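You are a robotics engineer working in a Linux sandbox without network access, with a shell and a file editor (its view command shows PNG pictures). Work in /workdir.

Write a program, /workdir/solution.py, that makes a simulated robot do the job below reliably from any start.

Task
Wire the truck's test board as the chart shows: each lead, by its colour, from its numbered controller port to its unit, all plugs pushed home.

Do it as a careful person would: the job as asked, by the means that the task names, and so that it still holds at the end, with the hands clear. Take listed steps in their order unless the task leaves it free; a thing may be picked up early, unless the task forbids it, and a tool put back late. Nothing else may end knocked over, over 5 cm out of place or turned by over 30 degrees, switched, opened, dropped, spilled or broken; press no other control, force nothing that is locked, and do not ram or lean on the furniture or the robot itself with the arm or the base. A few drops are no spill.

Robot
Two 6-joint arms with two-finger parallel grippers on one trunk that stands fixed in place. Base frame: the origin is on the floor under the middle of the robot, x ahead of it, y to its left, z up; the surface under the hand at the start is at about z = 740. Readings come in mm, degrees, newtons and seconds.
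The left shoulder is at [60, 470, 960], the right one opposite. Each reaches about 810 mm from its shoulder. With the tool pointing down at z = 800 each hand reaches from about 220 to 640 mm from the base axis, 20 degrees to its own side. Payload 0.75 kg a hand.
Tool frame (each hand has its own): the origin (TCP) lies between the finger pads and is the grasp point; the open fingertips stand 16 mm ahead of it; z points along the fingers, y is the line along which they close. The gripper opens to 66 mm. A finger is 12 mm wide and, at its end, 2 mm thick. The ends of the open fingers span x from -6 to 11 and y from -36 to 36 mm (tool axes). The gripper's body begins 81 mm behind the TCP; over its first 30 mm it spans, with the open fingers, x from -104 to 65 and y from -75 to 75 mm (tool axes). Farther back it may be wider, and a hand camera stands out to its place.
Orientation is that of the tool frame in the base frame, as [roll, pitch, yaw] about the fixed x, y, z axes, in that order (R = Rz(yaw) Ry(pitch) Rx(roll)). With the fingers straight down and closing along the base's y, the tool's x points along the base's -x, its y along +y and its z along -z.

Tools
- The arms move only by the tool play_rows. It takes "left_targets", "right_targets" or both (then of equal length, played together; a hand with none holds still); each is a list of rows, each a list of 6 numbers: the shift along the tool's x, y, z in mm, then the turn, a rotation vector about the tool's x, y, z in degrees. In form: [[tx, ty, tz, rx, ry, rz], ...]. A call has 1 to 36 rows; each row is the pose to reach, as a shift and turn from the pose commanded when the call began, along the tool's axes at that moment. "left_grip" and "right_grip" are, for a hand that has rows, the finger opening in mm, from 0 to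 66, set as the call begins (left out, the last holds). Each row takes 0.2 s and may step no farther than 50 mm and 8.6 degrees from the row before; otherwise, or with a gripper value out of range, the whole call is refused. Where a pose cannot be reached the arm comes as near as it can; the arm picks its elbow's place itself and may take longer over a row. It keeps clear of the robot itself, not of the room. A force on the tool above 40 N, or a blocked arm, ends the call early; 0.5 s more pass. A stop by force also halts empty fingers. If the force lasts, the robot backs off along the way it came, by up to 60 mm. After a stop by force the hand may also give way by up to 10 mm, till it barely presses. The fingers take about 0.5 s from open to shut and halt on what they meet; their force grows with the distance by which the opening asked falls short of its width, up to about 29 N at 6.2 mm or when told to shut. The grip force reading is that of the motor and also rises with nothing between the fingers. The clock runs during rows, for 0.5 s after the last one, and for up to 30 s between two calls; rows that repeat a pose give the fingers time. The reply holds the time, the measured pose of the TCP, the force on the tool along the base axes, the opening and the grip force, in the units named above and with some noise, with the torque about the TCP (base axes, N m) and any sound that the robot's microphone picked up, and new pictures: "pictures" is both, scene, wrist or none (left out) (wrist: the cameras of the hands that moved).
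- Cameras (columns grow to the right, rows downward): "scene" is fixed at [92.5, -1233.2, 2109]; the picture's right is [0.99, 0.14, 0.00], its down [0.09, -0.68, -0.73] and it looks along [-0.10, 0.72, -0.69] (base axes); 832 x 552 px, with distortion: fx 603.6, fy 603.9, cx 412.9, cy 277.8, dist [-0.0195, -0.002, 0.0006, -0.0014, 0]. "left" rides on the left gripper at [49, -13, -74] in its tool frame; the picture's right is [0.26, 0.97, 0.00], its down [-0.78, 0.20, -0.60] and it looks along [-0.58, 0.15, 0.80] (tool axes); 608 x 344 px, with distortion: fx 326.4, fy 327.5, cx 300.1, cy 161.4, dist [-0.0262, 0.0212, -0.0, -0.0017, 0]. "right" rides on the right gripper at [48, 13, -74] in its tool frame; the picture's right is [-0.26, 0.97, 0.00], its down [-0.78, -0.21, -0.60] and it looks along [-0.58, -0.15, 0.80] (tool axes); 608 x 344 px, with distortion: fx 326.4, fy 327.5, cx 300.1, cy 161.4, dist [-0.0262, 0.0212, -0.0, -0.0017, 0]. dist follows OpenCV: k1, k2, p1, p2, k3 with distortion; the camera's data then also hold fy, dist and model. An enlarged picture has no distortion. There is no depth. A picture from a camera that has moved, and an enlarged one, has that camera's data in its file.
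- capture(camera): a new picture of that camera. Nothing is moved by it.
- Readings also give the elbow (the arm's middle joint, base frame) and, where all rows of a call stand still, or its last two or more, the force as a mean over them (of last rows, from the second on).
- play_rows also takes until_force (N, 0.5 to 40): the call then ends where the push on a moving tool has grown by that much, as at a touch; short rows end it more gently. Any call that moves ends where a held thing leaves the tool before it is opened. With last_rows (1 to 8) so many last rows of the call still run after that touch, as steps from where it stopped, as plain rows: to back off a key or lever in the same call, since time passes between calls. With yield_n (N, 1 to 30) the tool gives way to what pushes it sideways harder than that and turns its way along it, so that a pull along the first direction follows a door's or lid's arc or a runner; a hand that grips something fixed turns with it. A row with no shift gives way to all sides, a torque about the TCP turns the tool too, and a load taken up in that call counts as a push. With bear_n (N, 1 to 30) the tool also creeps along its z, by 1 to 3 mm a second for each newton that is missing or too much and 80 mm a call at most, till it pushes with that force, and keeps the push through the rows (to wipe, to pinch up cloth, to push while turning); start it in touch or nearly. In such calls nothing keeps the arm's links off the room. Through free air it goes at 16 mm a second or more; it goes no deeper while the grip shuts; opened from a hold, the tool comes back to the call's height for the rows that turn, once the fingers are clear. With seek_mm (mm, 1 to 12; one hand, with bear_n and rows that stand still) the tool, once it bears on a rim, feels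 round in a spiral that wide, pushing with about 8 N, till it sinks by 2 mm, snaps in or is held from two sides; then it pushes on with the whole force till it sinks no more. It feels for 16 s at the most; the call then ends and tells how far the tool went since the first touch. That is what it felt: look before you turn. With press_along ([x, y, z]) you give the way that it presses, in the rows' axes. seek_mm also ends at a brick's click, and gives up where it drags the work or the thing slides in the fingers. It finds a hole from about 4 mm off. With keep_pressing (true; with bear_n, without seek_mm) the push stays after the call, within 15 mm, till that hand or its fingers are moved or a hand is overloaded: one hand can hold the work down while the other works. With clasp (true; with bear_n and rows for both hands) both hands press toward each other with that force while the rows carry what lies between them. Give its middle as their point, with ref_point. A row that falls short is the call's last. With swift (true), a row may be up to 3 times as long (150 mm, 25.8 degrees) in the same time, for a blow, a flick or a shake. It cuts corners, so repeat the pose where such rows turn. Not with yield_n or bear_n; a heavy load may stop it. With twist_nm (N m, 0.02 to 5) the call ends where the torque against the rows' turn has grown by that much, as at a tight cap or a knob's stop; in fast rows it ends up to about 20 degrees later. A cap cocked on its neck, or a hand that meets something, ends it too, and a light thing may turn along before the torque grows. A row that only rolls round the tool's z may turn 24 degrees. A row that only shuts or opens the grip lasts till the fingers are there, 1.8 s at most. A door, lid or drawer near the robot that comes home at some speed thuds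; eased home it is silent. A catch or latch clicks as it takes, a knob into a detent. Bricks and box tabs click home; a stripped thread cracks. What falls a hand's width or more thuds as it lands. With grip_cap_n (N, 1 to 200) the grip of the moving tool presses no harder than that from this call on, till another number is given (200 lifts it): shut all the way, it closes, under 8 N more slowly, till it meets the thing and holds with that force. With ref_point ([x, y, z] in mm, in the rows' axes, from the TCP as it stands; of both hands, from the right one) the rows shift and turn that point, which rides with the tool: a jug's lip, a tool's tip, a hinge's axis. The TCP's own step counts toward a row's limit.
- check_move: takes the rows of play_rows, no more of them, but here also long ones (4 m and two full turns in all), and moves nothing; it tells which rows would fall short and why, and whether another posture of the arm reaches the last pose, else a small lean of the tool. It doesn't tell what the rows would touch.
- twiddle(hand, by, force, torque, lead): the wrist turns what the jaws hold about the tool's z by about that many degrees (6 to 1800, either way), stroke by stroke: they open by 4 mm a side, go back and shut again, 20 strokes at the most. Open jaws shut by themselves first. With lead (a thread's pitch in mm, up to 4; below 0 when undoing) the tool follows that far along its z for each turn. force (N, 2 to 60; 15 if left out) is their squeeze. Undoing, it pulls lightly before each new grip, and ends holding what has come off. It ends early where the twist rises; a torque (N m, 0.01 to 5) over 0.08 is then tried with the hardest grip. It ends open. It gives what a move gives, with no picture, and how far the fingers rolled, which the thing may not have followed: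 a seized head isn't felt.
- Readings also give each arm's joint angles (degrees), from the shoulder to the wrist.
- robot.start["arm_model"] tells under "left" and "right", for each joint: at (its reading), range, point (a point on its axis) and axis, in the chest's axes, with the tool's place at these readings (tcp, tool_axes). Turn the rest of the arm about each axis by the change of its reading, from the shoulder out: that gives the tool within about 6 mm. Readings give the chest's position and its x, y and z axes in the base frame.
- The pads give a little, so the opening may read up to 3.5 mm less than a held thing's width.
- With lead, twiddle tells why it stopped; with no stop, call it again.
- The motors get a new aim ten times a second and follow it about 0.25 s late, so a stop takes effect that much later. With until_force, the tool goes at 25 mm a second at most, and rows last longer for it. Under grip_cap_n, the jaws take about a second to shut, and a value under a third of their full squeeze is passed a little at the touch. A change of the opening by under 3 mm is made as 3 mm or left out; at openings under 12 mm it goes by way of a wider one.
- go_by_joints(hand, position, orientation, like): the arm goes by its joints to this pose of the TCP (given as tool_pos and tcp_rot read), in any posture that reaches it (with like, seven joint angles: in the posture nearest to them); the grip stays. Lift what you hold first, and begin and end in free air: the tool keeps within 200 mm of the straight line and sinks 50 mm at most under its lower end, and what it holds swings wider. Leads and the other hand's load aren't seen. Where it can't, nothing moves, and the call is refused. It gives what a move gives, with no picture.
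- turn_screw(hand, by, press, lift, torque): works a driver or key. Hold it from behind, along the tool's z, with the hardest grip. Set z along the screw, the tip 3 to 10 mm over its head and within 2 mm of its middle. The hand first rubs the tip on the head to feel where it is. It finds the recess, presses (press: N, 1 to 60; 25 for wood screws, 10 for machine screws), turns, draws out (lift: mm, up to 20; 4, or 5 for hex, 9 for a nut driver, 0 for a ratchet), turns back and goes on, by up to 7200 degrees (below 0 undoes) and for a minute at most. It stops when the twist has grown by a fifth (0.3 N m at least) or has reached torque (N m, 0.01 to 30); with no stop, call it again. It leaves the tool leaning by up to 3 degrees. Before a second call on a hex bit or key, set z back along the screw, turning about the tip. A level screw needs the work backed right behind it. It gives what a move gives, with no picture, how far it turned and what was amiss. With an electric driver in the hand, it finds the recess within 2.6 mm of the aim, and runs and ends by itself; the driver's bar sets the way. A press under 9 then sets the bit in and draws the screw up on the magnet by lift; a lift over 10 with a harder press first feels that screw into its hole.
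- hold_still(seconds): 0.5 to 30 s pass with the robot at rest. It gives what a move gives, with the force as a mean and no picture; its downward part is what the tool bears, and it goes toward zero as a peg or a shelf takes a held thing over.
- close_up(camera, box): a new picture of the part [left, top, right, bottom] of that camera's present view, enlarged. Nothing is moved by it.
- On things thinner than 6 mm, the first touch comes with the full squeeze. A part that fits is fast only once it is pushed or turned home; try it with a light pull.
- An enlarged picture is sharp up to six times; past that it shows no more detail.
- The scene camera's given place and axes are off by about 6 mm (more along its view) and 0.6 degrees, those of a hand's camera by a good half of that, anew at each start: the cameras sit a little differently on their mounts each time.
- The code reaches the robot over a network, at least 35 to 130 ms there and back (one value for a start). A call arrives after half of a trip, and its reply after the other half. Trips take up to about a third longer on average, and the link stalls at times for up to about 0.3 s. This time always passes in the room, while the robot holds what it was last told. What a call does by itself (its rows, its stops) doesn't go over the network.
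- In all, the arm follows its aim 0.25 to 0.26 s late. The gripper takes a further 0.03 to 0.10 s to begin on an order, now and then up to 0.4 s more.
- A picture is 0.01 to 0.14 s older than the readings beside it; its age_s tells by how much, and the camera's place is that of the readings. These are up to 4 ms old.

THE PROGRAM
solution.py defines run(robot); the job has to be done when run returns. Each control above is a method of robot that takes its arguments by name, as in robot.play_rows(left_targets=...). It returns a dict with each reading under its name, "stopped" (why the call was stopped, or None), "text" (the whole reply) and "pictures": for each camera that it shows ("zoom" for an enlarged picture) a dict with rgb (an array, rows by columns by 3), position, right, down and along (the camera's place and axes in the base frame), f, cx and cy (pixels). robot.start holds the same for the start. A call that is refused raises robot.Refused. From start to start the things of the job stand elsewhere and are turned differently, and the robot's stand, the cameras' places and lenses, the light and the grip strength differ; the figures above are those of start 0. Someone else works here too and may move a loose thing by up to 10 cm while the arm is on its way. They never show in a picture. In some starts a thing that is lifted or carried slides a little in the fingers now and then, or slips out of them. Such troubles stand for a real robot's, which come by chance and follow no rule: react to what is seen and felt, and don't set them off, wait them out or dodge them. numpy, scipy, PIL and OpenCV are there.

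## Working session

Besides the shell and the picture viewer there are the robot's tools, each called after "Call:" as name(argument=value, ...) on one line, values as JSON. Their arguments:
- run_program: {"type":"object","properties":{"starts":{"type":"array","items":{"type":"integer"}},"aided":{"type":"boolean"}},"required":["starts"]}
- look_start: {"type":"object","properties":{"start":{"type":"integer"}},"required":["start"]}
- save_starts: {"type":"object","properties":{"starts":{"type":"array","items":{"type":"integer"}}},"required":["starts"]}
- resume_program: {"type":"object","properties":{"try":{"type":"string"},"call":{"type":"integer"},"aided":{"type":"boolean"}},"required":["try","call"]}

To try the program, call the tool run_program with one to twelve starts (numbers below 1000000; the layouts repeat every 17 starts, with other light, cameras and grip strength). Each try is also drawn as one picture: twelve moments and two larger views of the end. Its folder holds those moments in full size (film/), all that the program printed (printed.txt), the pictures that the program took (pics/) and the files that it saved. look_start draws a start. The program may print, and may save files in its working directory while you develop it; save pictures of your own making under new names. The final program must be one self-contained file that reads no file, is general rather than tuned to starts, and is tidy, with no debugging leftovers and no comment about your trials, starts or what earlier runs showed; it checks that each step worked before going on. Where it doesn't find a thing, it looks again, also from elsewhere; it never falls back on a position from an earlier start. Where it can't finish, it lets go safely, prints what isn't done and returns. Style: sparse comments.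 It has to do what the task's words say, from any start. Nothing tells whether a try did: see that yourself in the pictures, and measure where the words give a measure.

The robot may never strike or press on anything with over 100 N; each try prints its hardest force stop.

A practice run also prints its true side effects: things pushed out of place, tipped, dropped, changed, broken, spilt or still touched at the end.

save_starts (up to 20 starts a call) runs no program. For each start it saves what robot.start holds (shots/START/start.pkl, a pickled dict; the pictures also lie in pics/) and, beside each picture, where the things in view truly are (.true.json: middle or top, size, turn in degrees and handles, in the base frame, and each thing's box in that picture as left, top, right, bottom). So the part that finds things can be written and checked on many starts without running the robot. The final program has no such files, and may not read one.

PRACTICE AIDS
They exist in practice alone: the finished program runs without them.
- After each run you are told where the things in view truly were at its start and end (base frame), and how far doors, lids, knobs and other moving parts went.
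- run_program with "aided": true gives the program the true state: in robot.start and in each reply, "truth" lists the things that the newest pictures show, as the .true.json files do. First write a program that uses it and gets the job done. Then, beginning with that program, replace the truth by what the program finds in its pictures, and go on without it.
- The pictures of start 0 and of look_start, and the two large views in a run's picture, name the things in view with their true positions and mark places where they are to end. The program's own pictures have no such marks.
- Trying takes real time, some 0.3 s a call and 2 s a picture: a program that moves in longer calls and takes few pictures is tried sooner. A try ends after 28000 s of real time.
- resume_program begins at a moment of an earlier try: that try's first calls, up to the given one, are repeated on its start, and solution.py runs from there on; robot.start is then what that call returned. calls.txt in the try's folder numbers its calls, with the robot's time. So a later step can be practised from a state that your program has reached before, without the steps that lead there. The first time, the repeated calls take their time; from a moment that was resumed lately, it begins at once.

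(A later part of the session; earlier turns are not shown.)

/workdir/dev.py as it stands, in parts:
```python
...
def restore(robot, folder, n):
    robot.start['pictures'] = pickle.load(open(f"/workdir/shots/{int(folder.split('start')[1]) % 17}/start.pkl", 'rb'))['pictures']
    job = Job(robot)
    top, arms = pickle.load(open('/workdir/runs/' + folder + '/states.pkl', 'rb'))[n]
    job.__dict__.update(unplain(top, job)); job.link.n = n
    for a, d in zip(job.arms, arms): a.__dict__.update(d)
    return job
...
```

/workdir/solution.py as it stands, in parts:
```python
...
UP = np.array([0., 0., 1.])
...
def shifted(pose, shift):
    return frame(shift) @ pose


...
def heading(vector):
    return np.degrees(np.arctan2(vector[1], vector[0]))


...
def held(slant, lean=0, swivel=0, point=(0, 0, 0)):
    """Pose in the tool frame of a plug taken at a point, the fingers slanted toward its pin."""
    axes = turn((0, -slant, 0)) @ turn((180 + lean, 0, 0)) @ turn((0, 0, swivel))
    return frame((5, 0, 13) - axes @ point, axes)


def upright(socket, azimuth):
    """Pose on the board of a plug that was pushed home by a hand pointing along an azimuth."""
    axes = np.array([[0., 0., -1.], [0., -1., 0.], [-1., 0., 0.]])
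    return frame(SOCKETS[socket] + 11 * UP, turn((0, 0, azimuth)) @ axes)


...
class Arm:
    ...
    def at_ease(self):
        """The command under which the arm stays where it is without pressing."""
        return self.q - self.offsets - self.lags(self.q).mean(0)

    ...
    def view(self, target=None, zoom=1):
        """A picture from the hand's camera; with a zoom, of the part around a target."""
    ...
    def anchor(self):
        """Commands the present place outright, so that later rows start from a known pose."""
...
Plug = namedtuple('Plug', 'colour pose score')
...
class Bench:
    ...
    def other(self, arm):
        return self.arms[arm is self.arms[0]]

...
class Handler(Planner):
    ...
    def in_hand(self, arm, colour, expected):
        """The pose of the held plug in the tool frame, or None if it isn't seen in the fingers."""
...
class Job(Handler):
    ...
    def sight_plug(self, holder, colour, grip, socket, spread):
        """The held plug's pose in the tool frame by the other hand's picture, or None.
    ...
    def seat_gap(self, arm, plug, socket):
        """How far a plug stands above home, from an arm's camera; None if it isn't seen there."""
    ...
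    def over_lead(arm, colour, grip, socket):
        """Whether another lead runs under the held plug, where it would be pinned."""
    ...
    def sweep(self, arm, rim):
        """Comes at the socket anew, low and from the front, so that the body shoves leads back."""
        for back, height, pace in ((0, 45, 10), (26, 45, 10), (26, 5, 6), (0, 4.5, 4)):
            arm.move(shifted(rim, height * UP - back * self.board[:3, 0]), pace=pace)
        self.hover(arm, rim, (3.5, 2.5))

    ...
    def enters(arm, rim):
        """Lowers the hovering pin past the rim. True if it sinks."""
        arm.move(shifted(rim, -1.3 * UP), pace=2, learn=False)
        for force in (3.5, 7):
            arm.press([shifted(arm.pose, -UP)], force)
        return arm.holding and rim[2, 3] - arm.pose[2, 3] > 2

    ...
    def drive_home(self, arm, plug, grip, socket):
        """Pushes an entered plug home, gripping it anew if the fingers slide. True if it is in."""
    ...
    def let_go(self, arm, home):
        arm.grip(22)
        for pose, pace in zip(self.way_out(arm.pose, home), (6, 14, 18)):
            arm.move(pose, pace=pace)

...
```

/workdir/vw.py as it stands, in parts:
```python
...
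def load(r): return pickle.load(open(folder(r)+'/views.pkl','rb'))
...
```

```bash
cd /workdir && sed -n 225,335p p6.py; cat e11.py; cat dev.py; cat dev2.py; cat an.sh; cat lg.sh; cat vw.py
```

```text
        fit = fit_plug(view, plug.colour, plug.pose, spread, 1, (6, 4, 3))
        return plug._replace(pose=levelled(fit.pose))

    def in_hand(self, arm, colour, expected):
        """The pose of the held plug in the tool frame, or None if it isn't seen in the fingers."""
        if not arm.holding:
            return None
        view = arm.view(place(arm.pose, expected[:3, 3]), 1.8)
        view.blockers = [place(view.tool, finger(-arm.side, arm.gap))]
        guesses = [view.tool @ expected @ frame((along, 0, 0)) for along in (0, -7, 7)]
        fits = [view.fit(plug_shape(colour), lambda x: guess @ nudge(x), (4, .7, 1.5, 1, 3, 1), 1,
                         (12, 7, 4, 3), search=24) for guess in guesses]
        best = max(fits, key=lambda fit: fit.count)
        return inv(view.tool) @ best.pose if best.support > .5 else None

    def well_held(self, arm, grip, hold, socket):
        """Whether a plug sits in the fingers near enough to the planned way to be plugged in."""
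        if grip is None or not arm.holding:
            return False
        along, _, across, _, slant, _ = np.abs(difference(hold, grip))
        return (along < 7 and across < 6.5
                and (slant < 14 or slant < 22 and self.insertion(arm, socket, grip)[0] < np.inf))

    def pinches(self, arm, colour, grip):
        """Lifts the held plug and moves it aside. True if another lead rides along."""
        inward = -np.sign(place(inv(self.board), arm.pose[:3, 3])[1]) * self.board[:3, 1]
        riding = True
        for shift in (45 * UP, 20 * UP + 30 * inward):
            arm.move(shifted(arm.pose, shift), pace=16)
            view = arm.view(place(arm.pose, grip[:3, 3]), 1.8)
            depth = view.depth(place(view.tool, grip[:3, 3]))
            hidden = self.hidden() + [place(view.tool @ grip, BODY)]
            riding &= np.array([opened(cable_mask(view, other, hidden, depth), 2.4 * view.f / depth)
                                for other in LEAD_COLOURS if other != colour])
        return riding.sum() * (depth / view.f) ** 2 > 30

    def rise(self, arm):
        """Lifts the hand into free air."""
        pose = arm.pose
        for inward in (0, .1, .25):
            shift = (arm.shoulder - pose[:3, 3]) * inward
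            shift[2] = max(0, self.level + 190 - pose[2, 3])
            if arm.move(shifted(pose, shift)):
                return

    def approach(self, arm, plug, hold):
        """Brings the open fingers over a plug. Gives the plug as seen from there, or None."""
        self.park(self.other(arm))
        tool = self.grasp_pose(arm, plug, hold)
        above = [arm.inverse(shifted(tool, UP * (self.level + height - tool[2, 3])))
                 for height in (185, 150, 115)]
        if not any(self.travel(arm, q, 66) for q in above if arm.strain(q) < np.inf):
            return None
        for height, gap in ((60, 44), (28, OPEN + 6)):
            tool = plug.pose @ inv(hold)
            ahead = tool[:3, 0] * (1, 1, 0) * max(0, .45 - tool[2, 0])
            if not arm.move(shifted(tool, height * (UP + ahead)), gap):
                return None
            plug = self.close_look(arm, plug)
            if plug is None or self.grasp_pose(arm, plug, hold) is None:
                return None
        return plug

    def take(self, arm, plug, hold, socket):
        """Picks a plug up. Gives its pose in the tool frame, or None with the hand in free air."""
        plug = self.approach(arm, plug, hold)
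        if plug:
            tool = self.grasp_pose(arm, plug, hold)
            crowded = self.clutter(plug) > 0 or self.perched(plug)
            arm.move(shifted(tool, 12 * UP), OPEN, pace=8)
            for rise in (2, 4, 5.5) if self.clutter(plug) else (0,):
                arm.move(shifted(tool, rise * UP), pace=5, learn=False)
                arm.grip(0)
                grasped, grip = arm.pose, None
                if arm.gap > 1.5:
                    arm.lift(15)
                    grip = inv(grasped) @ plug.pose
                    if socket is not None:
                        expected = hold @ frame((0, 0, tool[2, 3] - grasped[2, 3]))
                        grip = self.in_hand(arm, plug.colour, expected)
                        grip = grip if self.well_held(arm, grip, hold, socket) else None
                    if grip is not None and not (crowded and self.pinches(arm, plug.colour, grip)):
                        return grip
                    arm.move(grasped, pace=8, learn=False)
                arm.grip(OPEN)
                if grip is None:
                    break
                arm.lift(8)
        self.rise(arm)
        return None

    def carry(self, arm, pose):
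        """Lifts a held plug and swings it to a tool pose. True if it arrived."""
        def room(path):
            spheres = np.vstack([arm.spheres(q, 12) for q in path[1:]])
            height = (spheres[:, 2] - spheres[:, 3]).min() - self.level
            return min(self.board_room(spheres), height - 8, 12)

        arm.lift(self.level + 95 - arm.pose[2, 3], pace=22)
        paths = [arm.swing(arm.q, arm.inverse(pose), rise) for rise in (15, 45, 80, 120)]
        path = max(paths, key=room)
        return room(path) > 5 and arm.follow(path, pace=18)

    def lay_down(self, arm, spots, hold):
        """Puts a held plug on the first of some places that the hand gets to, and lets go."""
        self.park(self.other(arm))
        for spot in spots:
            tool = self.grasp_pose(arm, Plug(None, spot, 1), hold)
            if arm.gap > 1.5 and tool is not None and self.carry(arm, shifted(tool, 60 * UP)):
                arm.move(shifted(tool, 3 * UP), pace=12, learn=False)
                break
def _run(robot):
    S = pickle.load(open('/workdir/runs/045_start100/states.pkl', 'rb'))
    job = restore(robot, '045_start100', max(S))
    job.link.n = 425
    job.wiring = {'yellow': (1, 'green'), 'blue': (2, 'purple'), 'orange': (3, 'blue'), 'red': (4, 'red')}
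    job.seated = {s: Plug(c, upright(s, -12), 1) for c, ss in job.wiring.items() if c != 'blue' for s in ss}
    for a in job.arms:
        a.command = a.at_ease(); a.anchor()
    arm = job.arms[0]
    grip = job.in_hand(arm, 'blue', held(28))
    azimuth = round(heading(-(inv(job.board) @ arm.pose @ grip)[:3, 2]) / 12) * 12
    plug = Plug('blue', upright(2, azimuth), 1)
    sweep = job.sweep
    def sweep2(a, rim):
        sweep(a, rim); job.over_lead(a, 'blue', grip, 2)
    job.sweep = sweep2
    g = job.plug_in(arm, plug, grip, 2)
    job.let_go(arm, job.board @ plug.pose)
    job.seated[2] = plug
    print(azimuth, g is not None, job.seat_gap(job.other(arm), plug, 2))
    arm.view()
import pickle, time, traceback, os
np.set_printoptions(precision=2, suppress=True, linewidth=170)
LOG = open('log.txt', 'w')
VIEWS = []
def log(*a):
    print(*a, file=LOG, flush=True)
_view = Arm.view
def view_(self, *a, **k):
    v = _view(self, *a, **k)
    v.n = len(VIEWS)
    VIEWS.append(dict(arm=self.name, rgb=v.rgb, f=v.f, centre=v.centre, pose=v.pose, tool=v.tool, blockers=v.blockers, q=self.q, offsets=self.offsets, mount=self.mount, gap=self.gap, truth=self.link.truth, call=self.link.n, board=BENCH[0].board, seated={k:tuple(p) for k,p in BENCH[0].seated.items()}))
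    return v
Arm.view = view_
BENCH = [None]
_fit = View.fit
def fit_(self, solids, where, sigma, step, *a, **k):
    f = _fit(self, solids, where, sigma, step, *a, **k)
    if solids[0].colour != 'moved': VIEWS[self.n].setdefault('draw', []).append(([tuple(s) for s in solids], VIEWS[self.n]['pose'] @ inv(self.pose) @ f.pose, step, f.support, f.count, f.x))
    return f
View.fit = fit_
STATES = {}
def plain(x):
    if isinstance(x, Arm): return ('ARM', x.name)
    if isinstance(x, tuple) and hasattr(x, '_fields'): return ('NT', type(x).__name__, [plain(y) for y in x])
    if isinstance(x, (list, tuple)): return type(x)(plain(y) for y in x)
    if isinstance(x, dict): return {k: plain(y) for k, y in x.items()}
    return x
def unplain(x, job):
    if isinstance(x, tuple) and x and isinstance(x[0], str) and x[0] == 'ARM': return job.arms[x[1] == 'right']
    if isinstance(x, tuple) and x and isinstance(x[0], str) and x[0] == 'NT': return globals()[x[1]](*[unplain(y, job) for y in x[2]])
    if isinstance(x, (list, tuple)): return type(x)(unplain(y, job) for y in x)
    if isinstance(x, dict): return {k: unplain(y, job) for k, y in x.items()}
    return x
def snapshot():
    b = BENCH[0]
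    return (plain({k: v for k, v in b.__dict__.items() if k not in ('link', 'arms')}), [dict(offsets=a.offsets, mount=a.mount, lag=a.lag.copy(), command=a.command, gains=a.gains) for a in b.arms])
def restore(robot, folder, n):
    robot.start['pictures'] = pickle.load(open(f"/workdir/shots/{int(folder.split('start')[1]) % 17}/start.pkl", 'rb'))['pictures']
    job = Job(robot)
    top, arms = pickle.load(open('/workdir/runs/' + folder + '/states.pkl', 'rb'))[n]
    job.__dict__.update(unplain(top, job)); job.link.n = n
    for a, d in zip(job.arms, arms): a.__dict__.update(d)
    return job
_call = Link.call
Link.n = 0; Link.truth = None
def call_(self, tool, **k):
    STATES[self.n] = snapshot()
    self.n += 1
    r = _call(self, tool, **k)
    if r.get('stopped') == 'refused': log('REFUSED', self.n, tool, r['text'])
    if r.get('truth'): self.truth = r['truth']
    if r.get('stopped'): log('STOPPED', self.n, r['stopped'])
    for l in r.get('text', '').split('\n'):
        if 'heard' in l: log('  call', self.n, l)
        if 'out of reach' in l: log('SHORT', self.n, l)
    return r
Link.call = call_
def spy(owner, name, show):
    f = owner[name] if isinstance(owner, dict) else getattr(owner, name)
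    def g(*a, **k):
        r = f(*a, **k)
        s = show(r, *a, **k)
        if s is not None: log(f'[{BENCH[0].link.n} v{len(VIEWS)-1}]', name, *s)
        return r
    if isinstance(owner, dict): owner[name] = g
    else: setattr(owner, name, g)
def fs(f): return ('none',) if f is None else (f.x, round(f.support, 2), f.count)
def ps(p): return f'{p.colour}({p.pose[0,3]:.0f},{p.pose[1,3]:.0f},{p.pose[2,3]:.0f} {heading(p.pose[:,0]):.0f} s{p.score:.2f})'
G = globals()
spy(G, 'fit_fingers', lambda r, *a: fs(r))
spy(G, 'find_board', lambda r, *a, **k: fs(r))
spy(G, 'find_plugs', lambda r, *a, **k: [ps(p) for p in r] or None)
spy(G, 'read_chart', lambda r, *a, **k: [r])
spy(Bench, 'adjust', lambda r, s, *a: [round(r, 2), s.board[:3, 3], round(heading(s.board[:, 0]), 1)])
spy(Bench, 'calibrate', lambda r, s: [r] + [x for a in s.arms for x in (a.offsets, difference(a.given_mount, a.mount))])
spy(Bench, 'face', lambda r, s, arm, *a, **k: None if r else ['FAILED', arm.name, *a])
spy(Bench, 'survey', lambda r, s, *w: [ps(p) for p in s.loose] + [s.crossings])
_init = Bench.__init__
def init_(self, robot):
    BENCH[0] = self; _init(self, robot)
Bench.__init__ = init_
def dump():
    for v in VIEWS: v['rgb'] = cv2.imencode('.png', v['rgb'], [cv2.IMWRITE_PNG_COMPRESSION, 1])[1]
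    pickle.dump(VIEWS, open('views.pkl', 'wb')); pickle.dump(STATES, open('states.pkl', 'wb'))
_adjust = Bench.adjust
def adjust_(self, sightings, fingers):
    pickle.dump(([(s.arm.name, s.read, s.camera, s.whiten) for s in sightings], {a.name: (f.x, f.covariance) for a, f in fingers.items()}), open('sight.pkl', 'wb'))
    return _adjust(self, sightings, fingers)
Bench.adjust = adjust_
def gs(g): return ['none'] if g is None else [g[:3, 3], 'slant', round(heading(g[::2, 0]), 1)]
def true_plug(s, colour, near):
    T = [t for t in (s.link.truth or []) if t['name'] == colour + ' plug']
    if not T: return ''
    t = min(T, key=lambda t: norm(np.array(t['centre']) - near)); return f"true {t['centre']} tilt {t['tilt']}"
def last(s):
    d = VIEWS[-1].get('draw', [])
    return ' '.join(f'{x[3]:.2f}/{x[4]}' for x in d[-5:])
def sspy(name, show):
    spy(Job, name, show); setattr(Job, name, staticmethod(getattr(Job, name)))
spy(Job, 'plan', lambda r, s: [f'{m.cost:.1f} {m.arm.name[0]} {ps(m.plug)} {m.style} ->{m.socket if m.spot is None else (m.spot[:2, 3].round(), round(heading(m.spot[:, 0])))};' for m in r[:1]] + [len(r)])
spy(Job, 'close_look', lambda r, s, a, p: [r and ps(r), last(s), true_plug(s, p.colour, p.pose[:3, 3])])
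spy(Job, 'in_hand', lambda r, s, a, c, e: gs(r) + ['gap', a.gap, last(s)])
spy(Job, 'take', lambda r, *a: [r is not None])
sspy('withdraw', lambda r, *a: [r])
spy(Job, 'carry', lambda r, s, a, p: [r, a.q.round(), a.gap])
spy(Job, 'watch', lambda r, s, a, *k: [r, s.other(a).q.round()])
spy(Job, 'sight_plug', lambda r, s, a, c, g, k, *h, **kw: ['none', last(s)] if r is None else ['d', (a.pose @ r - a.pose @ g)[:3, 3].round(1), round(difference(g, r)[4], 1), 'tip', (place(inv(s.board) @ a.pose @ r, (21, 0, 0)) - SOCKETS[k]).round(1), last(s), true_plug(s, c, a.pose[:3, 3])])
spy(Job, 'seat_gap', lambda r, s, a, p, k, *b: [r and round(r, 1), last(s), true_plug(s, p.colour, place(s.board, SOCKETS[k]))])
spy(Job, 'lay_down', lambda r, *a: [])
spy(Job, 'plug_in', lambda r, *a: [r is not None])
spy(Job, 'pinches', lambda r, *a: [r])
spy(Job, 'inspect', lambda r, s, k: [k, r])
spy(Job, 'regrasp', lambda r, s, a, *k: gs(r) + [a.name, a.gap, last(s)])
spy(Job, 'press_again', lambda r, s, *a: a)
sspy('over_lead', lambda r, *a: [r])
spy(Job, 'sweep', lambda r, s, a, p: [(a.pose - p)[:3, 3].round(1)])
sspy('touch_down', lambda r, a, p: [round(r, 1)])
sspy('enters', lambda r, a, p: [r, (a.pose - p)[:3, 3].round(1)])
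FORCE = [0]
sspy('push', lambda r, *a: [r, FORCE[0]])
def pr(r, a, p, f):
    FORCE[0] = f if f > 1 else FORCE[0]; return [f, 'err', (a.pose - p[-1])[:3, 3], 'F', r.get(a.name + '_mean force'), a.gap]
spy(Arm, 'press', pr)
spy(Arm, 'move', lambda r, a, p, *k, **kw: [r, a.name[0], p[:3, 3].round(), 'err', (a.pose - p)[:3, 3].round(1)])
spy(Arm, 'grip', lambda r, a, g: [g, a.gap, a.reading('grasp_force')])
_run = run
T0 = time.time()
def run(robot):
    try:
        _run(robot)
    except Exception:
        traceback.print_exc(file=LOG); print('crash')
    finally:
        dump(); LOG.flush()
        print(len(BENCH[0].seated), 'seated', f'{time.time() - T0:.0f}s cpu {time.process_time():.0f}s')
#!/bin/bash
# anomalies of a batch: an.sh NNN
for d in runs/$1_start*; do
echo "== $d moves $(grep -c ' plan ' $d/log.txt) snaps $(grep -c 'heard: snap' $d/log.txt) misses $(grep -c 'enters False' $d/log.txt) push $(grep ' push ' $d/log.txt | awk '{printf "%s%s ", substr($4,1,1), $5}') gaps $(grep ' inspect ' $d/log.txt | awk '{printf "%.1f ", $5}')"
grep -E "take False|SHORT|plug_in False|STOP|REFUSED|FAILED|Error|carry False|in_hand none|pinches True|press_again|close_look None|sight_plug none|seat_gap None|array|heard: [^s]|calibrate False|read_chart None" $d/log.txt | cut -c1-${W:-110}
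done
#!/bin/bash
# brief log: lg.sh RUN [extra regex]
d=$(ls -d runs/$1* | head -1)
grep -E "plan|take|enter|push|seat_gap|lay_down|resting|STOP|REFUSED|FAILED|heard|Error|calibrate|carry False|watch False|in_hand none|inspect|press_home${2:+|$2}" $d/log.txt | cut -c1-${W:-150}
from sol import *
import pickle, sys, glob
np.set_printoptions(precision=2, suppress=True, linewidth=170)
def folder(r):
    return r if '/' in r else sorted(glob.glob(f'/workdir/runs/{r}*'))[0]
def load(r): return pickle.load(open(folder(r)+'/views.pkl','rb'))
def mkview(d):
    rgb=cv2.imdecode(d['rgb'],1)
    v=View(dict(rgb=rgb,f=d['f'],cx=d['centre'][0],cy=d['centre'][1],position=d['pose'][:3,3],right=d['pose'][:3,0],down=d['pose'][:3,1],along=d['pose'][:3,2]))
    v.blockers=d['blockers']; v.tool=d['tool']; return v
def draw(v,im,solids,pose,step,col=(0,255,255)):
    P,N,C=v.outline(solids,pose,step)
    for u in v.pixel(place(pose,P)): cv2.circle(im,(int(u[0]*4),int(u[1]*4)),4,col,-1,cv2.LINE_AA,2)
def sheet(ims,cols,w,out='v/a.png'):
    ims=[cv2.resize(im,(w,int(w*344/608)),interpolation=cv2.INTER_AREA) for im in ims]
    while len(ims)%cols: ims.append(ims[0]*0)
    cv2.imwrite('/workdir/'+out,np.vstack([np.hstack(ims[i:i+cols]) for i in range(0,len(ims),cols)]))
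def label(im,t):
    im=np.ascontiguousarray(im[::-1,::-1]); cv2.putText(im,t,(4,24),0,.8,(0,255,255),2); return im
if __name__=='__main__':
    V=load(sys.argv[1]); cols,w=int(sys.argv[2]),int(sys.argv[3]); ks=[]
    for a in sys.argv[4:]:
        ks+=list(range(int(a.split('-')[0]),int(a.split('-')[-1])+1))
    ims=[]
    for k in ks:
        if k>=len(V): break
        d=V[k]; v=mkview(d); im=np.ascontiguousarray(v.rgb[...,::-1])
        D=d.get('draw',[]); B=[x for x in D if len(x[0])>3]; P=[x for x in D if len(x[0])<=3]
        if d['f']>400 and P: P=[P[-1]] if len(P)!=3 else [max(P,key=lambda x:x[4])]
        for solids,pose,step,*_ in sorted(B,key=lambda x:-x[4])[:1]+P: draw(v,im,[Solid(*s) for s in solids],pose,step,(0,255,255) if len(solids)>3 else (0,255,0))
        ims.append(label(im,f"{k} {d['arm'][0]}"))
    sheet(ims,cols,w)
```

```bash
cd /workdir && cat p2.py; sed -n 1,167p p1.py
```

```text
# ---------------------------------------------------------------- pictures

Fit = namedtuple('Fit', 'x pose covariance support count')


class View:
    """An undistorted picture with the pose of its camera."""

    def __init__(self, picture, pose, gains):
        self.rgb, self.pose = cv2.convertScaleAbs(picture['rgb'] * gains), pose
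        self.f, self.centre = picture['f'], np.array([picture['cx'], picture['cy']])
        if np.any(picture.get('dist', 0)):
            ideal = np.array([[self.f, 0, picture['cx']], [0, self.f, picture['cy']], [0, 0, 1]])
            lens = ideal.copy()
            lens[1, 1] = picture['fy']
            self.rgb = cv2.undistort(self.rgb, lens, np.array(picture['dist']), None, ideal)
        soft = cv2.GaussianBlur(self.rgb.astype(np.float32), (0, 0), .8)
        self.tone = np.sqrt(soft + 4)
        hue, strength, light = cv2.split(cv2.cvtColor(soft / 255, cv2.COLOR_RGB2HSV))
        ridge = cv2.morphologyEx(strength, cv2.MORPH_TOPHAT, np.ones((17, 17)))
        thin = (ridge > .2) & (strength > .38) & (light > .55)  # blur pales what is thin
        strength = np.where(light > .1, strength, 0)
        self.masks = {name: ((hue - low) % 360 < high - low) & (thin | (strength > least))
                      for name, (low, high, least) in HUES.items()}
        self.bright = light > .33
        self.masks['dark'] = (light < .5) & ((strength < .4) | (light < .15))
        self.size = np.array(hue.shape[::-1])
        self.blockers, self.silhouette = [], False
        self.veil = np.zeros(hue.shape, bool)  # pixels of things that may hide what is looked for

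    @property
    def eye(self):
        return self.pose[:3, 3]

    def displace(self, motion):
        self.pose = motion @ self.pose
        self.blockers = [place(motion, points) for points in self.blockers]

    def depth(self, points):
        return (points - self.eye) @ self.pose[:3, 2]

    def pixel(self, points):
        local = (points - self.eye) @ self.pose[:3, :3]
        return local[..., :2] / np.maximum(local[..., 2:], 1) * self.f + self.centre

    def on_level(self, pixel, z):
        """Where the ray through a pixel meets a level plane, or None."""
        ray = self.pose[:3, :3] @ np.r_[(pixel - self.centre) / self.f, 1]
        return self.eye + ray * (z - self.eye[2]) / ray[2] if ray[2] < -.15 else None

    def inside(self, pixels, margin=0):
        return np.all((pixels >= margin) & (pixels <= self.size - 1 - margin), axis=-1)

    @staticmethod
    def sample(image, pixels):
        grid = pixels.reshape(-1, pixels.shape[-2], 2).astype(np.float32)
        values = cv2.remap(image.astype(np.float32), grid, None, cv2.INTER_LINEAR,
                           borderMode=cv2.BORDER_REPLICATE)
        return values.reshape(pixels.shape[:-1] + image.shape[2:])

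    def paint(self, shapes):
        """Numbers each pixel by the last of these convex shapes that covers it."""
        canvas = np.zeros(self.size[::-1], np.uint8)
        for number, points in enumerate(shapes, 1):
            if self.depth(points).min() > 5:
                hull = cv2.convexHull((self.pixel(points) * 8).round().astype(np.int32))
                cv2.fillConvexPoly(canvas, hull, number, shift=3)
        return canvas

    def outline(self, solids, pose, step):
        """Points on the solids' visible silhouettes, with their outward normals and colours."""
        solids = sorted(solids, key=lambda s: -norm(place(pose, s.points.mean(0)) - self.eye))
        shapes = [place(pose, s.points) for s in solids]
        canvas = np.where(self.veil, 255, self.paint(shapes + self.blockers))
        points, normals, colours = [], [], []
        for number, (solid, shape) in enumerate(zip(solids, shapes), 1):
            if self.depth(shape).min() <= 5:
                continue
            pixels = self.pixel(shape)
            hull = cv2.convexHull(pixels.astype(np.float32), returnPoints=False).ravel()
            for a, b in zip(hull, np.roll(hull, -1)):
                edge = pixels[b] - pixels[a]
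                count = int(norm(shape[b] - shape[a]) / step + .5)
                if count == 0 or norm(edge) < 2:
                    continue
                normal = np.array([edge[1], -edge[0]]) / norm(edge)
                part = (np.arange(count)[:, None] + .5) / count
                line = solid.points[a] + part * (solid.points[b] - solid.points[a])
                at = self.pixel(place(pose, line))
                line, at = line[self.inside(at, 5)], at[self.inside(at, 5)]
                within, beyond = ((at + d * normal).round().astype(int) for d in (-1.5, 2.5))
                seen = ((canvas[within[:, 1], within[:, 0]] == number)
                        & (canvas[beyond[:, 1], beyond[:, 0]] < (1 if self.silhouette else number)))
                points += list(line[seen])
                normals += [normal] * seen.sum()
                colours += [solid.colour] * seen.sum()
        return np.reshape(points, (-1, 3)), np.reshape(normals, (-1, 2)), colours

    def edge_strength(self, pixels, normals, colours):
        """How much each of the pixels (a row for each normal) looks like the rim of its colour."""
        across = normals[:, None]
        step = self.sample(self.tone, pixels + across) - self.sample(self.tone, pixels - across)
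        strength = np.minimum(norm(step, axis=-1), 6 + norm(step, axis=-1) / 10)
        for colour in set(colours):
            rows = np.array([c == colour for c in colours])
            mask, at, out = self.masks[colour], pixels[rows], 2.5 * across[rows]
            spill = self.sample(mask, at + out) * (1 if self.silhouette else .5)
            strength[rows] *= self.sample(mask, at - out) * (1 - spill)
        return strength * self.inside(pixels, 3) * (1 - self.sample(self.veil, pixels + 2 * across))

    def find_edges(self, pixels, normals, colours, reach):
        offsets = np.arange(-reach - .5, reach + .75, .5)
        lines = pixels[:, None] + offsets[:, None] * normals[:, None]
        strength = self.edge_strength(lines, normals, colours)
        best = (strength * (1 - .4 * (offsets / reach) ** 2))[:, 1:-1].argmax(1) + 1
        before, peak, after = (strength[np.arange(len(best)), best + k] for k in (-1, 0, 1))
        fine = np.clip((before - after) / np.minimum(before - 2 * peak + after, -1e-6), -2, 2)
        return pixels + (offsets[best] + fine / 4)[:, None] * normals, peak > .7

    def find_ring(self, pose, socket):
        """The pixel of a socket's light ring, looked for near its expected place."""
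        spot = place(pose, socket)
        steps = np.arange(-11, 11.1, .25)
        patch = np.stack(np.meshgrid(steps, steps, [0.], indexing='ij'), -1)[:, :, 0]
        pixels = self.pixel(place(pose, socket + patch))
        coarse = self.f * (self.eye - spot)[2] < .4 * self.depth(spot) ** 2
        if coarse or not self.inside(pixels).all():
            return None
        radius = norm(patch, axis=-1)[20:-20, 20:-20]
        ring = np.exp(-.5 * ((radius - RING_RADIUS) / .55) ** 2).astype(np.float32)
        score = cv2.matchTemplate(self.sample(self.rgb.min(2), pixels), ring, cv2.TM_CCOEFF_NORMED)
        score = cv2.resize(score, None, fx=5, fy=5, interpolation=cv2.INTER_CUBIC)
        shift = (np.array(np.unravel_index(score.argmax(), score.shape)) - 2) / 20 - 5
        return self.pixel(place(pose, socket + np.r_[shift, 0])) if score.max() > .55 else None

    def best_shift(self, solids, pose, step, reach):
        """The picture shift, up to reach pixels, that lays the solids' outline best on edges."""
        points, normals, colours = self.outline(solids, pose, step)
        if len(points) == 0:
            return np.zeros(2)
        steps = np.arange(-reach, reach + .1, 1.5)
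        shifts = np.stack(np.meshgrid(steps, steps), -1).reshape(-1, 2)
        pixels = self.pixel(place(pose, points))[:, None] + shifts
        score = np.minimum(self.edge_strength(pixels, normals, colours), 2.5).sum(0)
        return shifts[(score * (1 - .15 * (norm(shifts, axis=1) / reach) ** 2)).argmax()]

    def fit(self, solids, where, sigma, step, reaches, search=0, rings=()):
        """Finds the x that lays the solids, at the pose where(x), on the picture's edges."""
        x = np.zeros(len(sigma))
        shift = self.best_shift(solids, where(x), step, search) if search else 0
        for reach in reaches:
            pose = where(x)
            points, normals, colours = self.outline(solids, pose, step)
            if len(points) < 12:
                return Fit(x, pose, None, 0., 0)
            edges, found = self.find_edges(self.pixel(place(pose, points)) + shift,
                                           normals, colours, reach)
            marks = [(ring, self.find_ring(pose, ring)) for ring in rings if reach < 8]
            marks = [mark for mark in marks if mark[1] is not None]
            shift = 0

            def residuals(x):
                pose = where(x)
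                off = ((self.pixel(place(pose, points)) - edges) * normals).sum(1)[found]
                return np.concatenate([off] + [self.pixel(place(pose, ring)) - at
                                               for ring, at in marks for _ in range(6)])

            x, covariance = estimate(residuals, sigma, x, outlier=max(.8, reach / 3))
        tolerance = 1 + .3 * self.f / self.depth(place(pose, points)).mean()
        count = int((np.abs(residuals(x)[:found.sum()]) < tolerance).sum())
        return Fit(x, where(x), covariance, count / len(points), count)

    def about_camera(self, pose):
        return lambda x: self.pose @ nudge(x) @ inv(self.pose) @ pose

    def blobs(self, mask, least_area):
        _, _, stats, centres = cv2.connectedComponentsWithStats(mask.astype(np.uint8))
        order = np.argsort(-stats[1:, 4]) + 1
        return [(centres[i], stats[i]) for i in order if stats[i, 4] >= least_area]


def opened(mask, size):
    kernel = cv2.getStructuringElement(cv2.MORPH_ELLIPSE, (int(size) | 1,) * 2)
    return cv2.morphologyEx(mask.astype(np.uint8), cv2.MORPH_OPEN, kernel) > 0


"""Wires the truck's test board as its chart shows.

One hand takes a plug off the table and stands it over its socket, the other hand's camera
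lines it up, and the plug is pushed home. Units: mm, degrees, newtons.
"""
import copy
import itertools
from collections import namedtuple

import cv2
import numpy as np
from numpy.linalg import inv, norm

# ---------------------------------------------------------------- geometry

UP = np.array([0., 0., 1.])


def turn(vector):
    return cv2.Rodrigues(np.radians(np.asarray(vector, float)))[0]


def turn_of(rotation):
    return np.degrees(cv2.Rodrigues(np.ascontiguousarray(rotation))[0].ravel())


def frame(position=(0, 0, 0), rotation=np.eye(3)):
    pose = np.eye(4)
    pose[:3, :3], pose[:3, 3] = rotation, position
    return pose


def flat(x, y, z, yaw):
    return frame((x, y, z), turn((0, 0, yaw)))


def nudge(x):
    return frame(x[:3], turn(x[3:]))


def shifted(pose, shift):
    return frame(shift) @ pose


def pivoted(pose, pivot, vector):
    return pivot @ frame(rotation=turn(vector)) @ inv(pivot) @ pose


def difference(a, b):
    """Shift and turn from pose a to pose b, along the axes of a."""
    return np.r_[(b[:3, 3] - a[:3, 3]) @ a[:3, :3], turn_of(a[:3, :3].T @ b[:3, :3])]


def place(pose, points):
    return np.asarray(points) @ pose[:3, :3].T + pose[:3, 3]


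def heading(vector):
    return np.degrees(np.arctan2(vector[1], vector[0]))


def levelled(pose):
    return flat(*pose[:3, 3], heading(pose[:, 0]))


def wrap(angle):
    return (angle + 180) % 360 - 180


def pointing(azimuth, tilt):
    """Tool axes with the fingers tilted from straight down toward an azimuth."""
    return turn((0, 0, azimuth)) @ turn((0, -tilt, 0)) @ np.diag([-1., 1., -1.])


def estimate(residuals, sigma, start=None, rounds=5, outlier=1.):
    """Robust least squares with a zero-mean prior. Gives the estimate and its covariance."""
    prior = 1 / np.square(sigma, dtype=float)
    x = np.zeros(len(prior)) if start is None else start
    for _ in range(rounds):
        r = residuals(x)
        slope = np.column_stack([(residuals(x + d) - r) / .02 for d in np.eye(len(x)) * .02])
        weighted = slope.T / (1 + (r / outlier) ** 2)
        covariance = inv(weighted @ slope + np.diag(prior))
        x = x - covariance @ (weighted @ r + prior * x)
    return x, covariance


# ---------------------------------------------------------------- shapes of the things

Solid = namedtuple('Solid', 'points colour')


def block(low, high, bevel=0.):
    middle, half = np.add(low, high) / 2, np.subtract(high, low) / 2
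    return np.array([middle + np.array(sign) * (half - bevel + bevel * axis)
                     for sign in itertools.product((-1, 1), repeat=3) for axis in np.eye(3)])


def bounds(points, margin=0):
    return points.min(0) - margin, points.max(0) + margin


def box_distance(points, boxes):
    """Distance of each point from the nearest of some boxes, given as pairs of corners."""
    low, high = np.transpose(boxes, (1, 0, 2))
    beyond = np.maximum(low - points[:, None], points[:, None] - high)
    return (norm(np.maximum(beyond, 0), axis=2) + np.minimum(beyond.max(2), 0)).min(1)


def lathe(*rings):
    angles = np.radians(np.arange(0, 360, 20))
    return np.array([(x, r * np.cos(a), r * np.sin(a)) for x, r in rings for a in angles])


LEAD_COLOURS = ('red', 'orange', 'yellow', 'blue')
HUES = {'red': (-18, 12, .5), 'orange': (14, 39, .63), 'yellow': (42, 68, .48),
        'green': (100, 170, .3), 'blue': (200, 238, .45), 'purple': (245, 300, .28)}

# Board frame: x away from the robot, y to its left, z up from the table.
UNITS = {'blue': 215, 'green': 130, 'red': -130, 'purple': -215}
SOCKETS = {**{port: np.array([-20, 90 - 36 * port, 36.1]) for port in (1, 2, 3, 4)},
           **{colour: np.array([-30, y, 34.1]) for colour, y in UNITS.items()}}
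BOARD = [Solid(block((-56.5, -74.7, 12.3), (1.7, 74.7, 36.1), 1), 'dark'),
         Solid(block((23.8, -36.6, 12.3), (56.7, 36.6, 30.4), 1), 'green'),
         Solid(block((16.6, -237.2, 12.3), (60.4, -192.7, 35.1), 1), 'dark'),
         *(Solid(block((-59.4, y - 25.4, 12.3), (-15.1, y + 25.4, 34.1), 1), colour)
           for colour, y in UNITS.items())]
PLATE = ((-75, -260, 0), (75, 260, 12.3))
SUPPORTS = [bounds(solid.points) for solid in BOARD] + [PLATE]
RING_RADIUS = 3.7
BACK_ROW = ((8, -250, 0), (70, 250, 60))
CHART_ROOM = ((150, -600, 0), (500, 600, 280))

# Plug frame: origin in the middle of the body, x along the pin, which is 10 mm long.
BODY = block((-11, -5.85, -5.85), (11, 5.85, 5.85), 1.1)
BOOT = lathe((-11, 4.1), (-19, 2.7))
UNDER_BODY = block((11, -6, -6), (22, 6, 6))
LEAD_LENGTH = 375


def plug_shape(colour):
    return [Solid(BODY, colour), Solid(BOOT, colour)]


def held(slant, lean=0, swivel=0, point=(0, 0, 0)):
    """Pose in the tool frame of a plug taken at a point, the fingers slanted toward its pin."""
    axes = turn((0, -slant, 0)) @ turn((180 + lean, 0, 0)) @ turn((0, 0, swivel))
    return frame((5, 0, 13) - axes @ point, axes)


def upright(socket, azimuth):
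    """Pose on the board of a plug that was pushed home by a hand pointing along an azimuth."""
    axes = np.array([[0., 0., -1.], [0., -1., 0.], [-1., 0., 0.]])
    return frame(SOCKETS[socket] + 11 * UP, turn((0, 0, azimuth)) @ axes)


# A finger's cross-sections in the tool frame: z, x from and to, y from and to beyond the gap.
FINGER = np.array([(16, -.7, 9.2, 0, 1.8), (-22.4, -14.15, 17, 3.65, 18.4), (-54, -25, 33, 6, 24)])
PALM = block((-32, -60, -130), (45, 60, -54))


def finger(side, gap, levels=FINGER[:, 0]):
    sections = [[np.interp(-z, -FINGER[:, 0], column) for column in FINGER.T] for z in levels]
    return np.array([(x, side * (gap / 2 + y), z) for z, x0, x1, y0, y1 in sections
                     for x in (x0, (x0 + x1) / 2, x1) for y in (y0, y1)])
```

```bash
cd /workdir && sed -n 415,460p runs/043_start100/calls.txt | cut -c1-200; cat p3.py
```

```text
415 747.1 s close_up
416 748.7 s play_rows
417 748.8 s close_up
418 750.6 s play_rows
419 752.2 s play_rows
420 753.8 s play_rows
421 755.1 s play_rows
422 755.2 s close_up
423 757.2 s play_rows
424 764.1 s play_rows
425 764.1 s close_up
426 766.4 s play_rows
427 771.1 s play_rows
428 771.2 s close_up
429 773.0 s play_rows
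430 774.5 s play_rows
431 776.1 s play_rows
432 776.2 s close_up
433 777.6 s play_rows
434 779.0 s play_rows
435 780.7 s play_rows
436 782.3 s play_rows
437 783.9 s play_rows
438 785.1 s play_rows
439 786.3 s play_rows
440 787.5 s play_rows
441 789.0 s play_rows
442 790.6 s play_rows
443 792.2 s play_rows
444 796.4 s play_rows
445 800.6 s play_rows
446 802.2 s play_rows
447 803.8 s play_rows
448 805.4 s play_rows
449 806.9 s play_rows
450 808.7 s play_rows
451 810.3 s play_rows
452 810.4 s close_up
453 815.2 s play_rows
454 816.0 s go_by_joints
455 817.8 s play_rows
456 823.4 s play_rows
457 823.5 s close_up
458 827.6 s play_rows
459 827.9 s close_up
460 831.2 s play_rows
# ---------------------------------------------------------------- the arms

UPPER_ARM, FOREARM, HAND, ELBOW_BEND = 305.85, 300., 199.7, 11.23
LIMITS = np.array([(-175, 175), (-104, 70), (2, 178), (-175, 175), (10, 126), (-175, 175)], float)
TOOL_AXES = np.array([[0., 0., 1.], [0., 1., 0.], [-1., 0., 0.]])
STIFFNESS = np.array([2, 3.7, 5, 2, 2.5, .4])  # N m per degree
MID_GREY = 127


class Link:
    """The robot, with its latest readings."""

    def __init__(self, robot):
        self.robot, self.readings = robot, robot.start

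    def call(self, tool, **arguments):
        try:
            reply = getattr(self.robot, tool)(**arguments)
        except self.robot.Refused as refusal:
            return {'stopped': 'refused', 'text': str(refusal)}
        if 'left_tool_pos' in reply:
            self.readings = reply
        return reply


class Arm:
    """One arm. Joint angles q are true ones: the motors' readings plus calibrated offsets."""

    def __init__(self, link, name):
        self.link, self.name, self.side = link, name, 1 if name == 'left' else -1
        self.shoulder = np.array([60., 470. * self.side, 960.])
        axes = np.column_stack([(.2562 * self.side, .9666, 0), (-.7758, .2057 * self.side, -.5965),
                                (-.5766, .1528 * self.side, .8026)])
        eye = (48.65, -13 * self.side, -73.3 + .6 * self.side)
        self.given_mount = frame(eye, turn(turn_of(axes)))
        self.mount, self.offsets, self.gains = self.given_mount, np.zeros(6), None
        self.lag = np.array([[.15, 0, .7, .22, .15, .18], [-.16, -.35, -.03, -.12, -.25, -.18]])
        self.command = self.q

    def chain(self, q):
        """Elbow, wrist and tool pose."""
        base = turn((0, 0, -self.side * q[0]))
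        elbow = self.shoulder + base @ turn((0, q[1] + ELBOW_BEND, 0))[:, 2] * UPPER_ARM
        forearm = base @ turn((0, q[1] + q[2] - 90, 0))
        wrist = elbow + forearm[:, 0] * FOREARM
        axes = (forearm @ turn((-self.side * q[3], 0, 0)) @ turn((0, q[4], 0))
                @ turn((-self.side * q[5], 0, 0)) @ TOOL_AXES)
        return elbow, wrist, frame(wrist + axes[:, 2] * HAND, axes)

    def forward(self, q):
        return self.chain(q)[2]

    def inverse(self, pose):
        wrist = pose[:3, 3] - pose[:3, 2] * HAND - self.shoulder
        span = np.clip(norm(wrist), 50, UPPER_ARM + FOREARM - .1)

        def corner(a, b, opposite):
            return np.degrees(np.arccos((a * a + b * b - opposite ** 2) / (2 * a * b)))

        lift = heading((wrist[2], norm(wrist[:2]))) - corner(UPPER_ARM, span, FOREARM)
        bend = 180 - corner(UPPER_ARM, FOREARM, span)
        forearm = turn((0, 0, heading(wrist))) @ turn((0, lift + bend - 90, 0))
        m = forearm.T @ pose[:3, :3] @ TOOL_AXES.T
        return np.array([-self.side * heading(wrist), lift - ELBOW_BEND, bend + ELBOW_BEND,
                         -self.side * heading((-m[2, 0], m[1, 0])),
                         heading((m[0, 0], norm(m[1:, 0]))),
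                         -self.side * heading((m[0, 2], m[0, 1]))])

    def strain(self, q):
        """A cost that grows toward the joints' limits and toward a stretched arm."""
        read = q - self.offsets
        room = np.minimum(read - LIMITS[:, 0], LIMITS[:, 1] - read)
        room[2] = min(room[2], (q[2] - ELBOW_BEND - 18) / 2)
        if room.min() < 1.5:
            return np.inf
        return 3 * np.sum(np.maximum(0, 1 - room / 16) ** 2) + 6 * (room.min() < 4)

    def spheres(self, q, gap):
        """Rows of x, y, z and radius that cover the arm; those of the fingers have no radius."""
        elbow, wrist, pose = self.chain(q)
        tips = np.vstack([finger(side, gap, (16, 9, 2, -6, -14, -22, -32, -43, -54, -68))
                          for side in (1, -1)])
        body = np.array([(55, -13 * self.side, -81, 16), (-90, 0, -112, 33), (-50, 0, -135, 22),
                         *((0, y, -95, 25) for y in range(-60, 61, 20)),
                         *((0, 0, z, 35) for z in (-130, -165, -200))], float)
        links = np.vstack([np.linspace(wrist, elbow, 7)[1:],
                           np.linspace(elbow, self.shoulder, 6)[1:]])
        return np.vstack([np.c_[place(pose, tips), np.zeros(len(tips))],
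                          np.c_[place(pose, body[:, :3]), body[:, 3]],
                          np.c_[links, np.full(len(links), 38)]])

    def lags(self, q):
        """Where each joint comes to rest beyond its command, after moving down or up its range."""
        reach = norm((place(self.forward(q), (0, 0, -150)) - self.shoulder)[:2]) / 1000
        return self.lag + np.outer((5.7, 1.3), np.eye(6)[1]) * reach

    def at_ease(self):
        """The command under which the arm stays where it is without pressing."""
        return self.q - self.offsets - self.lags(self.q).mean(0)

    def reading(self, name):
        return self.link.readings[f'{self.name}_{name}']

    @property
    def q(self):
        roll, pitch, yaw = self.reading('tcp_rot')
        axes = turn((0, 0, yaw)) @ turn((0, pitch, 0)) @ turn((roll, 0, 0))
        fine = self.inverse(frame(self.reading('tool_pos'), axes))
        rough = np.delete(self.reading('joint angles'), 2)
        return (fine if np.abs(fine - rough).max() < .5 else rough) + self.offsets

    @property
    def pose(self):
        return self.forward(self.q)

    @property
    def gap(self):
        return self.reading('finger_gap')

    @property
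    def holding(self):
        """Whether the fingers stand as they do on a plug's body."""
        return 8.5 < self.gap < 13.5

    def fingers(self):
        return [place(self.pose, finger(side, self.gap)) for side in (1, -1)]

    def view(self, target=None, zoom=1):
        """A picture from the hand's camera; with a zoom, of the part around a target."""
        if zoom > 1:
            whole = self.link.robot.start['pictures'][self.name]
            size = np.array(whole['rgb'].shape[1::-1])
            local = place(inv(self.pose @ self.mount), target)
            middle = local[:2] / local[2] * whole['f'] + (whole['cx'], whole['cy'])
            corner = np.clip(middle - size / zoom / 2, 0, size - size / zoom)
            box = np.r_[corner, corner + size / zoom].tolist()
            picture = self.link.call('close_up', camera=self.name, box=box)['pictures']['zoom']
        else:
            picture = self.link.call('capture', camera=self.name)['pictures'][self.name]
        if self.gains is None:  # the first look is at the bench, which is mostly grey
            self.gains = MID_GREY / np.percentile(picture['rgb'] + .5, 60, axis=(0, 1))
        view = View(picture, self.pose @ self.mount, self.gains)
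        view.tool, view.gap, view.blockers = self.pose, self.gap, self.fingers()
        return view

    def aimed(self, target, azimuth, tilt, distance):
        """Joint angles at which the camera looks at a target."""
        axes = pointing(azimuth, tilt)
        return self.inverse(frame(target - axes @ place(self.mount, (0, 0, distance)), axes))

    def line(self, start, pose):
        """Joint angles along a straight line of the tool, or None where it can't be followed."""
        first = self.forward(start)
        step = difference(first, pose)
        count = 1 + int(max(norm(step[:3]) / 8, norm(step[3:]) / 3))
        path = np.array([start] + [self.inverse(first @ nudge(step * (i + 1) / count))
                                   for i in range(count)])
        jumps = np.abs(np.diff(path, axis=0)).max() > 30
        return None if jumps or self.strain(path[-1]) == np.inf else path

    def swing(self, start, end, rise=0):
        """A path on which the wrist turns evenly while the tool keeps near a straight line."""
        a, b = self.forward(start)[:3, 3], self.forward(end)[:3, 3]
        path = np.linspace(start, end, 17)
        for q, t in zip(path[1:-1], np.linspace(0, 1, 17)[1:-1]):
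            goal = a + (b - a) * t + UP * rise * min(1, 1.5 * np.sin(np.pi * t))
            q[:3] += estimate(lambda x: self.forward(q + np.r_[x, 0, 0, 0])[:3, 3] - goal,
                              [.5] * 3, rounds=2, outlier=1e4)[0]
        return path

    def play(self, commands, grip=None):
        """Plays commanded joint angles as rows. Gives the last reply."""
        for first in range(0, len(commands), 36):
            origin = self.forward(self.command)
            batch = commands[first:first + 36]
            rows = [difference(origin, self.forward(c)).tolist() for c in batch]
            grips = {} if grip is None else {f'{self.name}_grip': grip}
            reply = self.link.call('play_rows', **{f'{self.name}_targets': rows}, **grips)
            self.command = batch[-1]
            if self.fell_short(reply):
                self.command = self.at_ease()
                self.anchor()
                break
        return reply

    @staticmethod
    def fell_short(reply):
        return bool(reply['stopped']) or 'out of reach' in reply['text']

    def follow(self, path, grip=None, pace=22, learn=True):
        """Follows a path of joint angles, leading each joint by its lag. True if it arrived."""
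        poses = [self.forward(q) for q in path]
        steps = np.array([difference(a, b) for a, b in zip(poses, poses[1:])])
        rows = np.max([norm(steps[:, :3], axis=1) / pace, norm(steps[:, 3:], axis=1) / 5,
                       np.abs(np.diff(path, axis=0)).max(1) / 7], axis=0)
        effort = np.r_[0, np.cumsum(rows + 1e-6)]
        marks = np.linspace(0, effort[-1], int(effort[-1]) + 2)
        marks = np.insert(marks, -1, marks[-1] - marks[1] / 4)
        path = np.column_stack([np.interp(marks, effort, joint) for joint in np.transpose(path)])
        lag, commands = path[0] - self.offsets - self.command, []
        moving = np.ptp(path, axis=0) > (.04, .04, .04, .2, .2, .4)
        for before, q in zip(path, path[1:]):
            wanted = np.where(q > before, *self.lags(q)[::-1])
            turning = moving & (np.abs(q - before) > .002)
            lag = np.where(turning, np.clip(wanted, lag - 1.4, lag + 1.4), lag)
            commands.append(q - self.offsets - lag)
        reply = self.play(commands + commands[-1:], grip)
        error = self.q - path[-1]
        if learn and not self.fell_short(reply):
            for joint in np.flatnonzero((lag == wanted) & (np.abs(error) < 1)):
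                rising = int(path[-1, joint] > path[-2, joint])
                self.lag[rising, joint] += error[joint] * (.5 if joint < 3 else .2)
        return not reply['stopped'] and np.abs(error).max() < 5

    def move(self, pose, grip=None, pace=22, learn=True):
        path = self.line(self.q, pose)
        return path is not None and self.follow(path, grip, pace, learn)

    def lift(self, height, pace=8):
        goal = shifted(self.pose, height * UP)
        for _ in range(2):
            if self.pose[2, 3] < goal[2, 3] - 3:
                self.move(goal, pace=pace)

    def grip(self, gap):
        """Sets the opening; once more if a stop has halted the fingers."""
        for _ in range(2):
            if not self.play([self.command] * 4, gap)['stopped']:
                break

    def press(self, poses, force):
        """Goes through some poses with a downward push, led by each joint's give under it."""
        q, height = self.q, self.pose[2, 3]
        lever = np.array([self.forward(q + d)[2, 3] - height for d in np.eye(6)]) / np.radians(1000)
        lag = np.where(lever < 0, *self.lags(q)[::-1])
        lag = np.where(np.abs(lever) > .03, lag, q - self.offsets - self.command)
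        give = lever * force / STIFFNESS
        commands = [self.inverse(pose) - self.offsets - lag - give for pose in poses]
        commands = np.clip(commands, LIMITS[:, 0] + .3, LIMITS[:, 1] - .3)
        onset = np.linspace(self.command, commands[0], 4)[1:-1]
        return self.play([*onset, *commands, commands[-1], commands[-1]])

    def relax(self):
        self.play(np.linspace(self.command, self.at_ease(), 4)[1:])

    def anchor(self):
        """Commands the present place outright, so that later rows start from a known pose."""
        command = self.at_ease()
        pose = self.forward(command)
        angles = [heading((pose[2, 2], pose[2, 1])), -np.degrees(np.arcsin(pose[2, 0])),
                  heading(pose[:2, 0])]
        reply = self.link.call('go_by_joints', hand=self.name, position=pose[:3, 3].tolist(),
                               orientation=[float(a) for a in angles],
                               like=np.insert(command, 2, 0).tolist())
        if reply['stopped'] != 'refused':
            self.command = command
```

```bash
cd /workdir && cat > e11.py <<'EOF'
def _run(robot):
    S = pickle.load(open('/workdir/runs/045_start100/states.pkl', 'rb'))
    job = restore(robot, '045_start100', max(S))
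    job.link.n = 437
    job.wiring = {'yellow': (1, 'green'), 'blue': (2, 'purple'), 'orange': (3, 'blue'), 'red': (4, 'red')}
    job.seated = {s: Plug(c, upright(s, -12), 1) for c, ss in job.wiring.items() if c != 'blue' for s in ss}
    arm = job.arms[0]
    hovering = arm.pose
    grip = job.in_hand(arm, 'blue', held(28))
    first = job.over_lead(arm, 'blue', grip, 2)
    for a in job.arms:
        a.command = a.at_ease(); a.anchor()
    azimuth = round(heading(-(inv(job.board) @ arm.pose @ grip)[:3, 2]) / 12) * 12
    plug = Plug('blue', upright(2, azimuth), 1)
    rim = shifted(hovering, -2 * UP)
    job.sight_plug(arm, 'blue', grip, 2, (2.5, 2.5, 1))
    job.sweep(arm, rim)
    second = job.over_lead(arm, 'blue', grip, 2)
    job.sight_plug(arm, 'blue', grip, 2, (2.5, 2.5, 1))
    entered = job.enters(arm, rim)
    if entered:
        job.drive_home(arm, plug, grip, 2)
        job.let_go(arm, job.board @ plug.pose)
        job.seated[2] = plug
    print(azimuth, first, second, entered, job.seat_gap(job.other(arm), plug, 2))
    arm.view()
EOF
python mk.py dev.py dev2.py e11.py; tail -30 solution.py | head -5; cat mk.py
```

```text
        dump(); LOG.flush()
        print(len(BENCH[0].seated), 'seated', f'{time.time() - T0:.0f}s cpu {time.process_time():.0f}s')


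def _run(robot):
import sys
parts=[open(f'/workdir/p{i}.py').read() for i in range(1,7) if __import__('os').path.exists(f'/workdir/p{i}.py')]
src=''.join(parts).rstrip()+'\n'
open('/workdir/sol.py','w').write(src)
if len(sys.argv)>1:
    extra=''.join('\n\n'+open('/workdir/'+f).read() for f in sys.argv[1:] if f!='final')
    open('/workdir/solution.py','w').write(src+extra)
```

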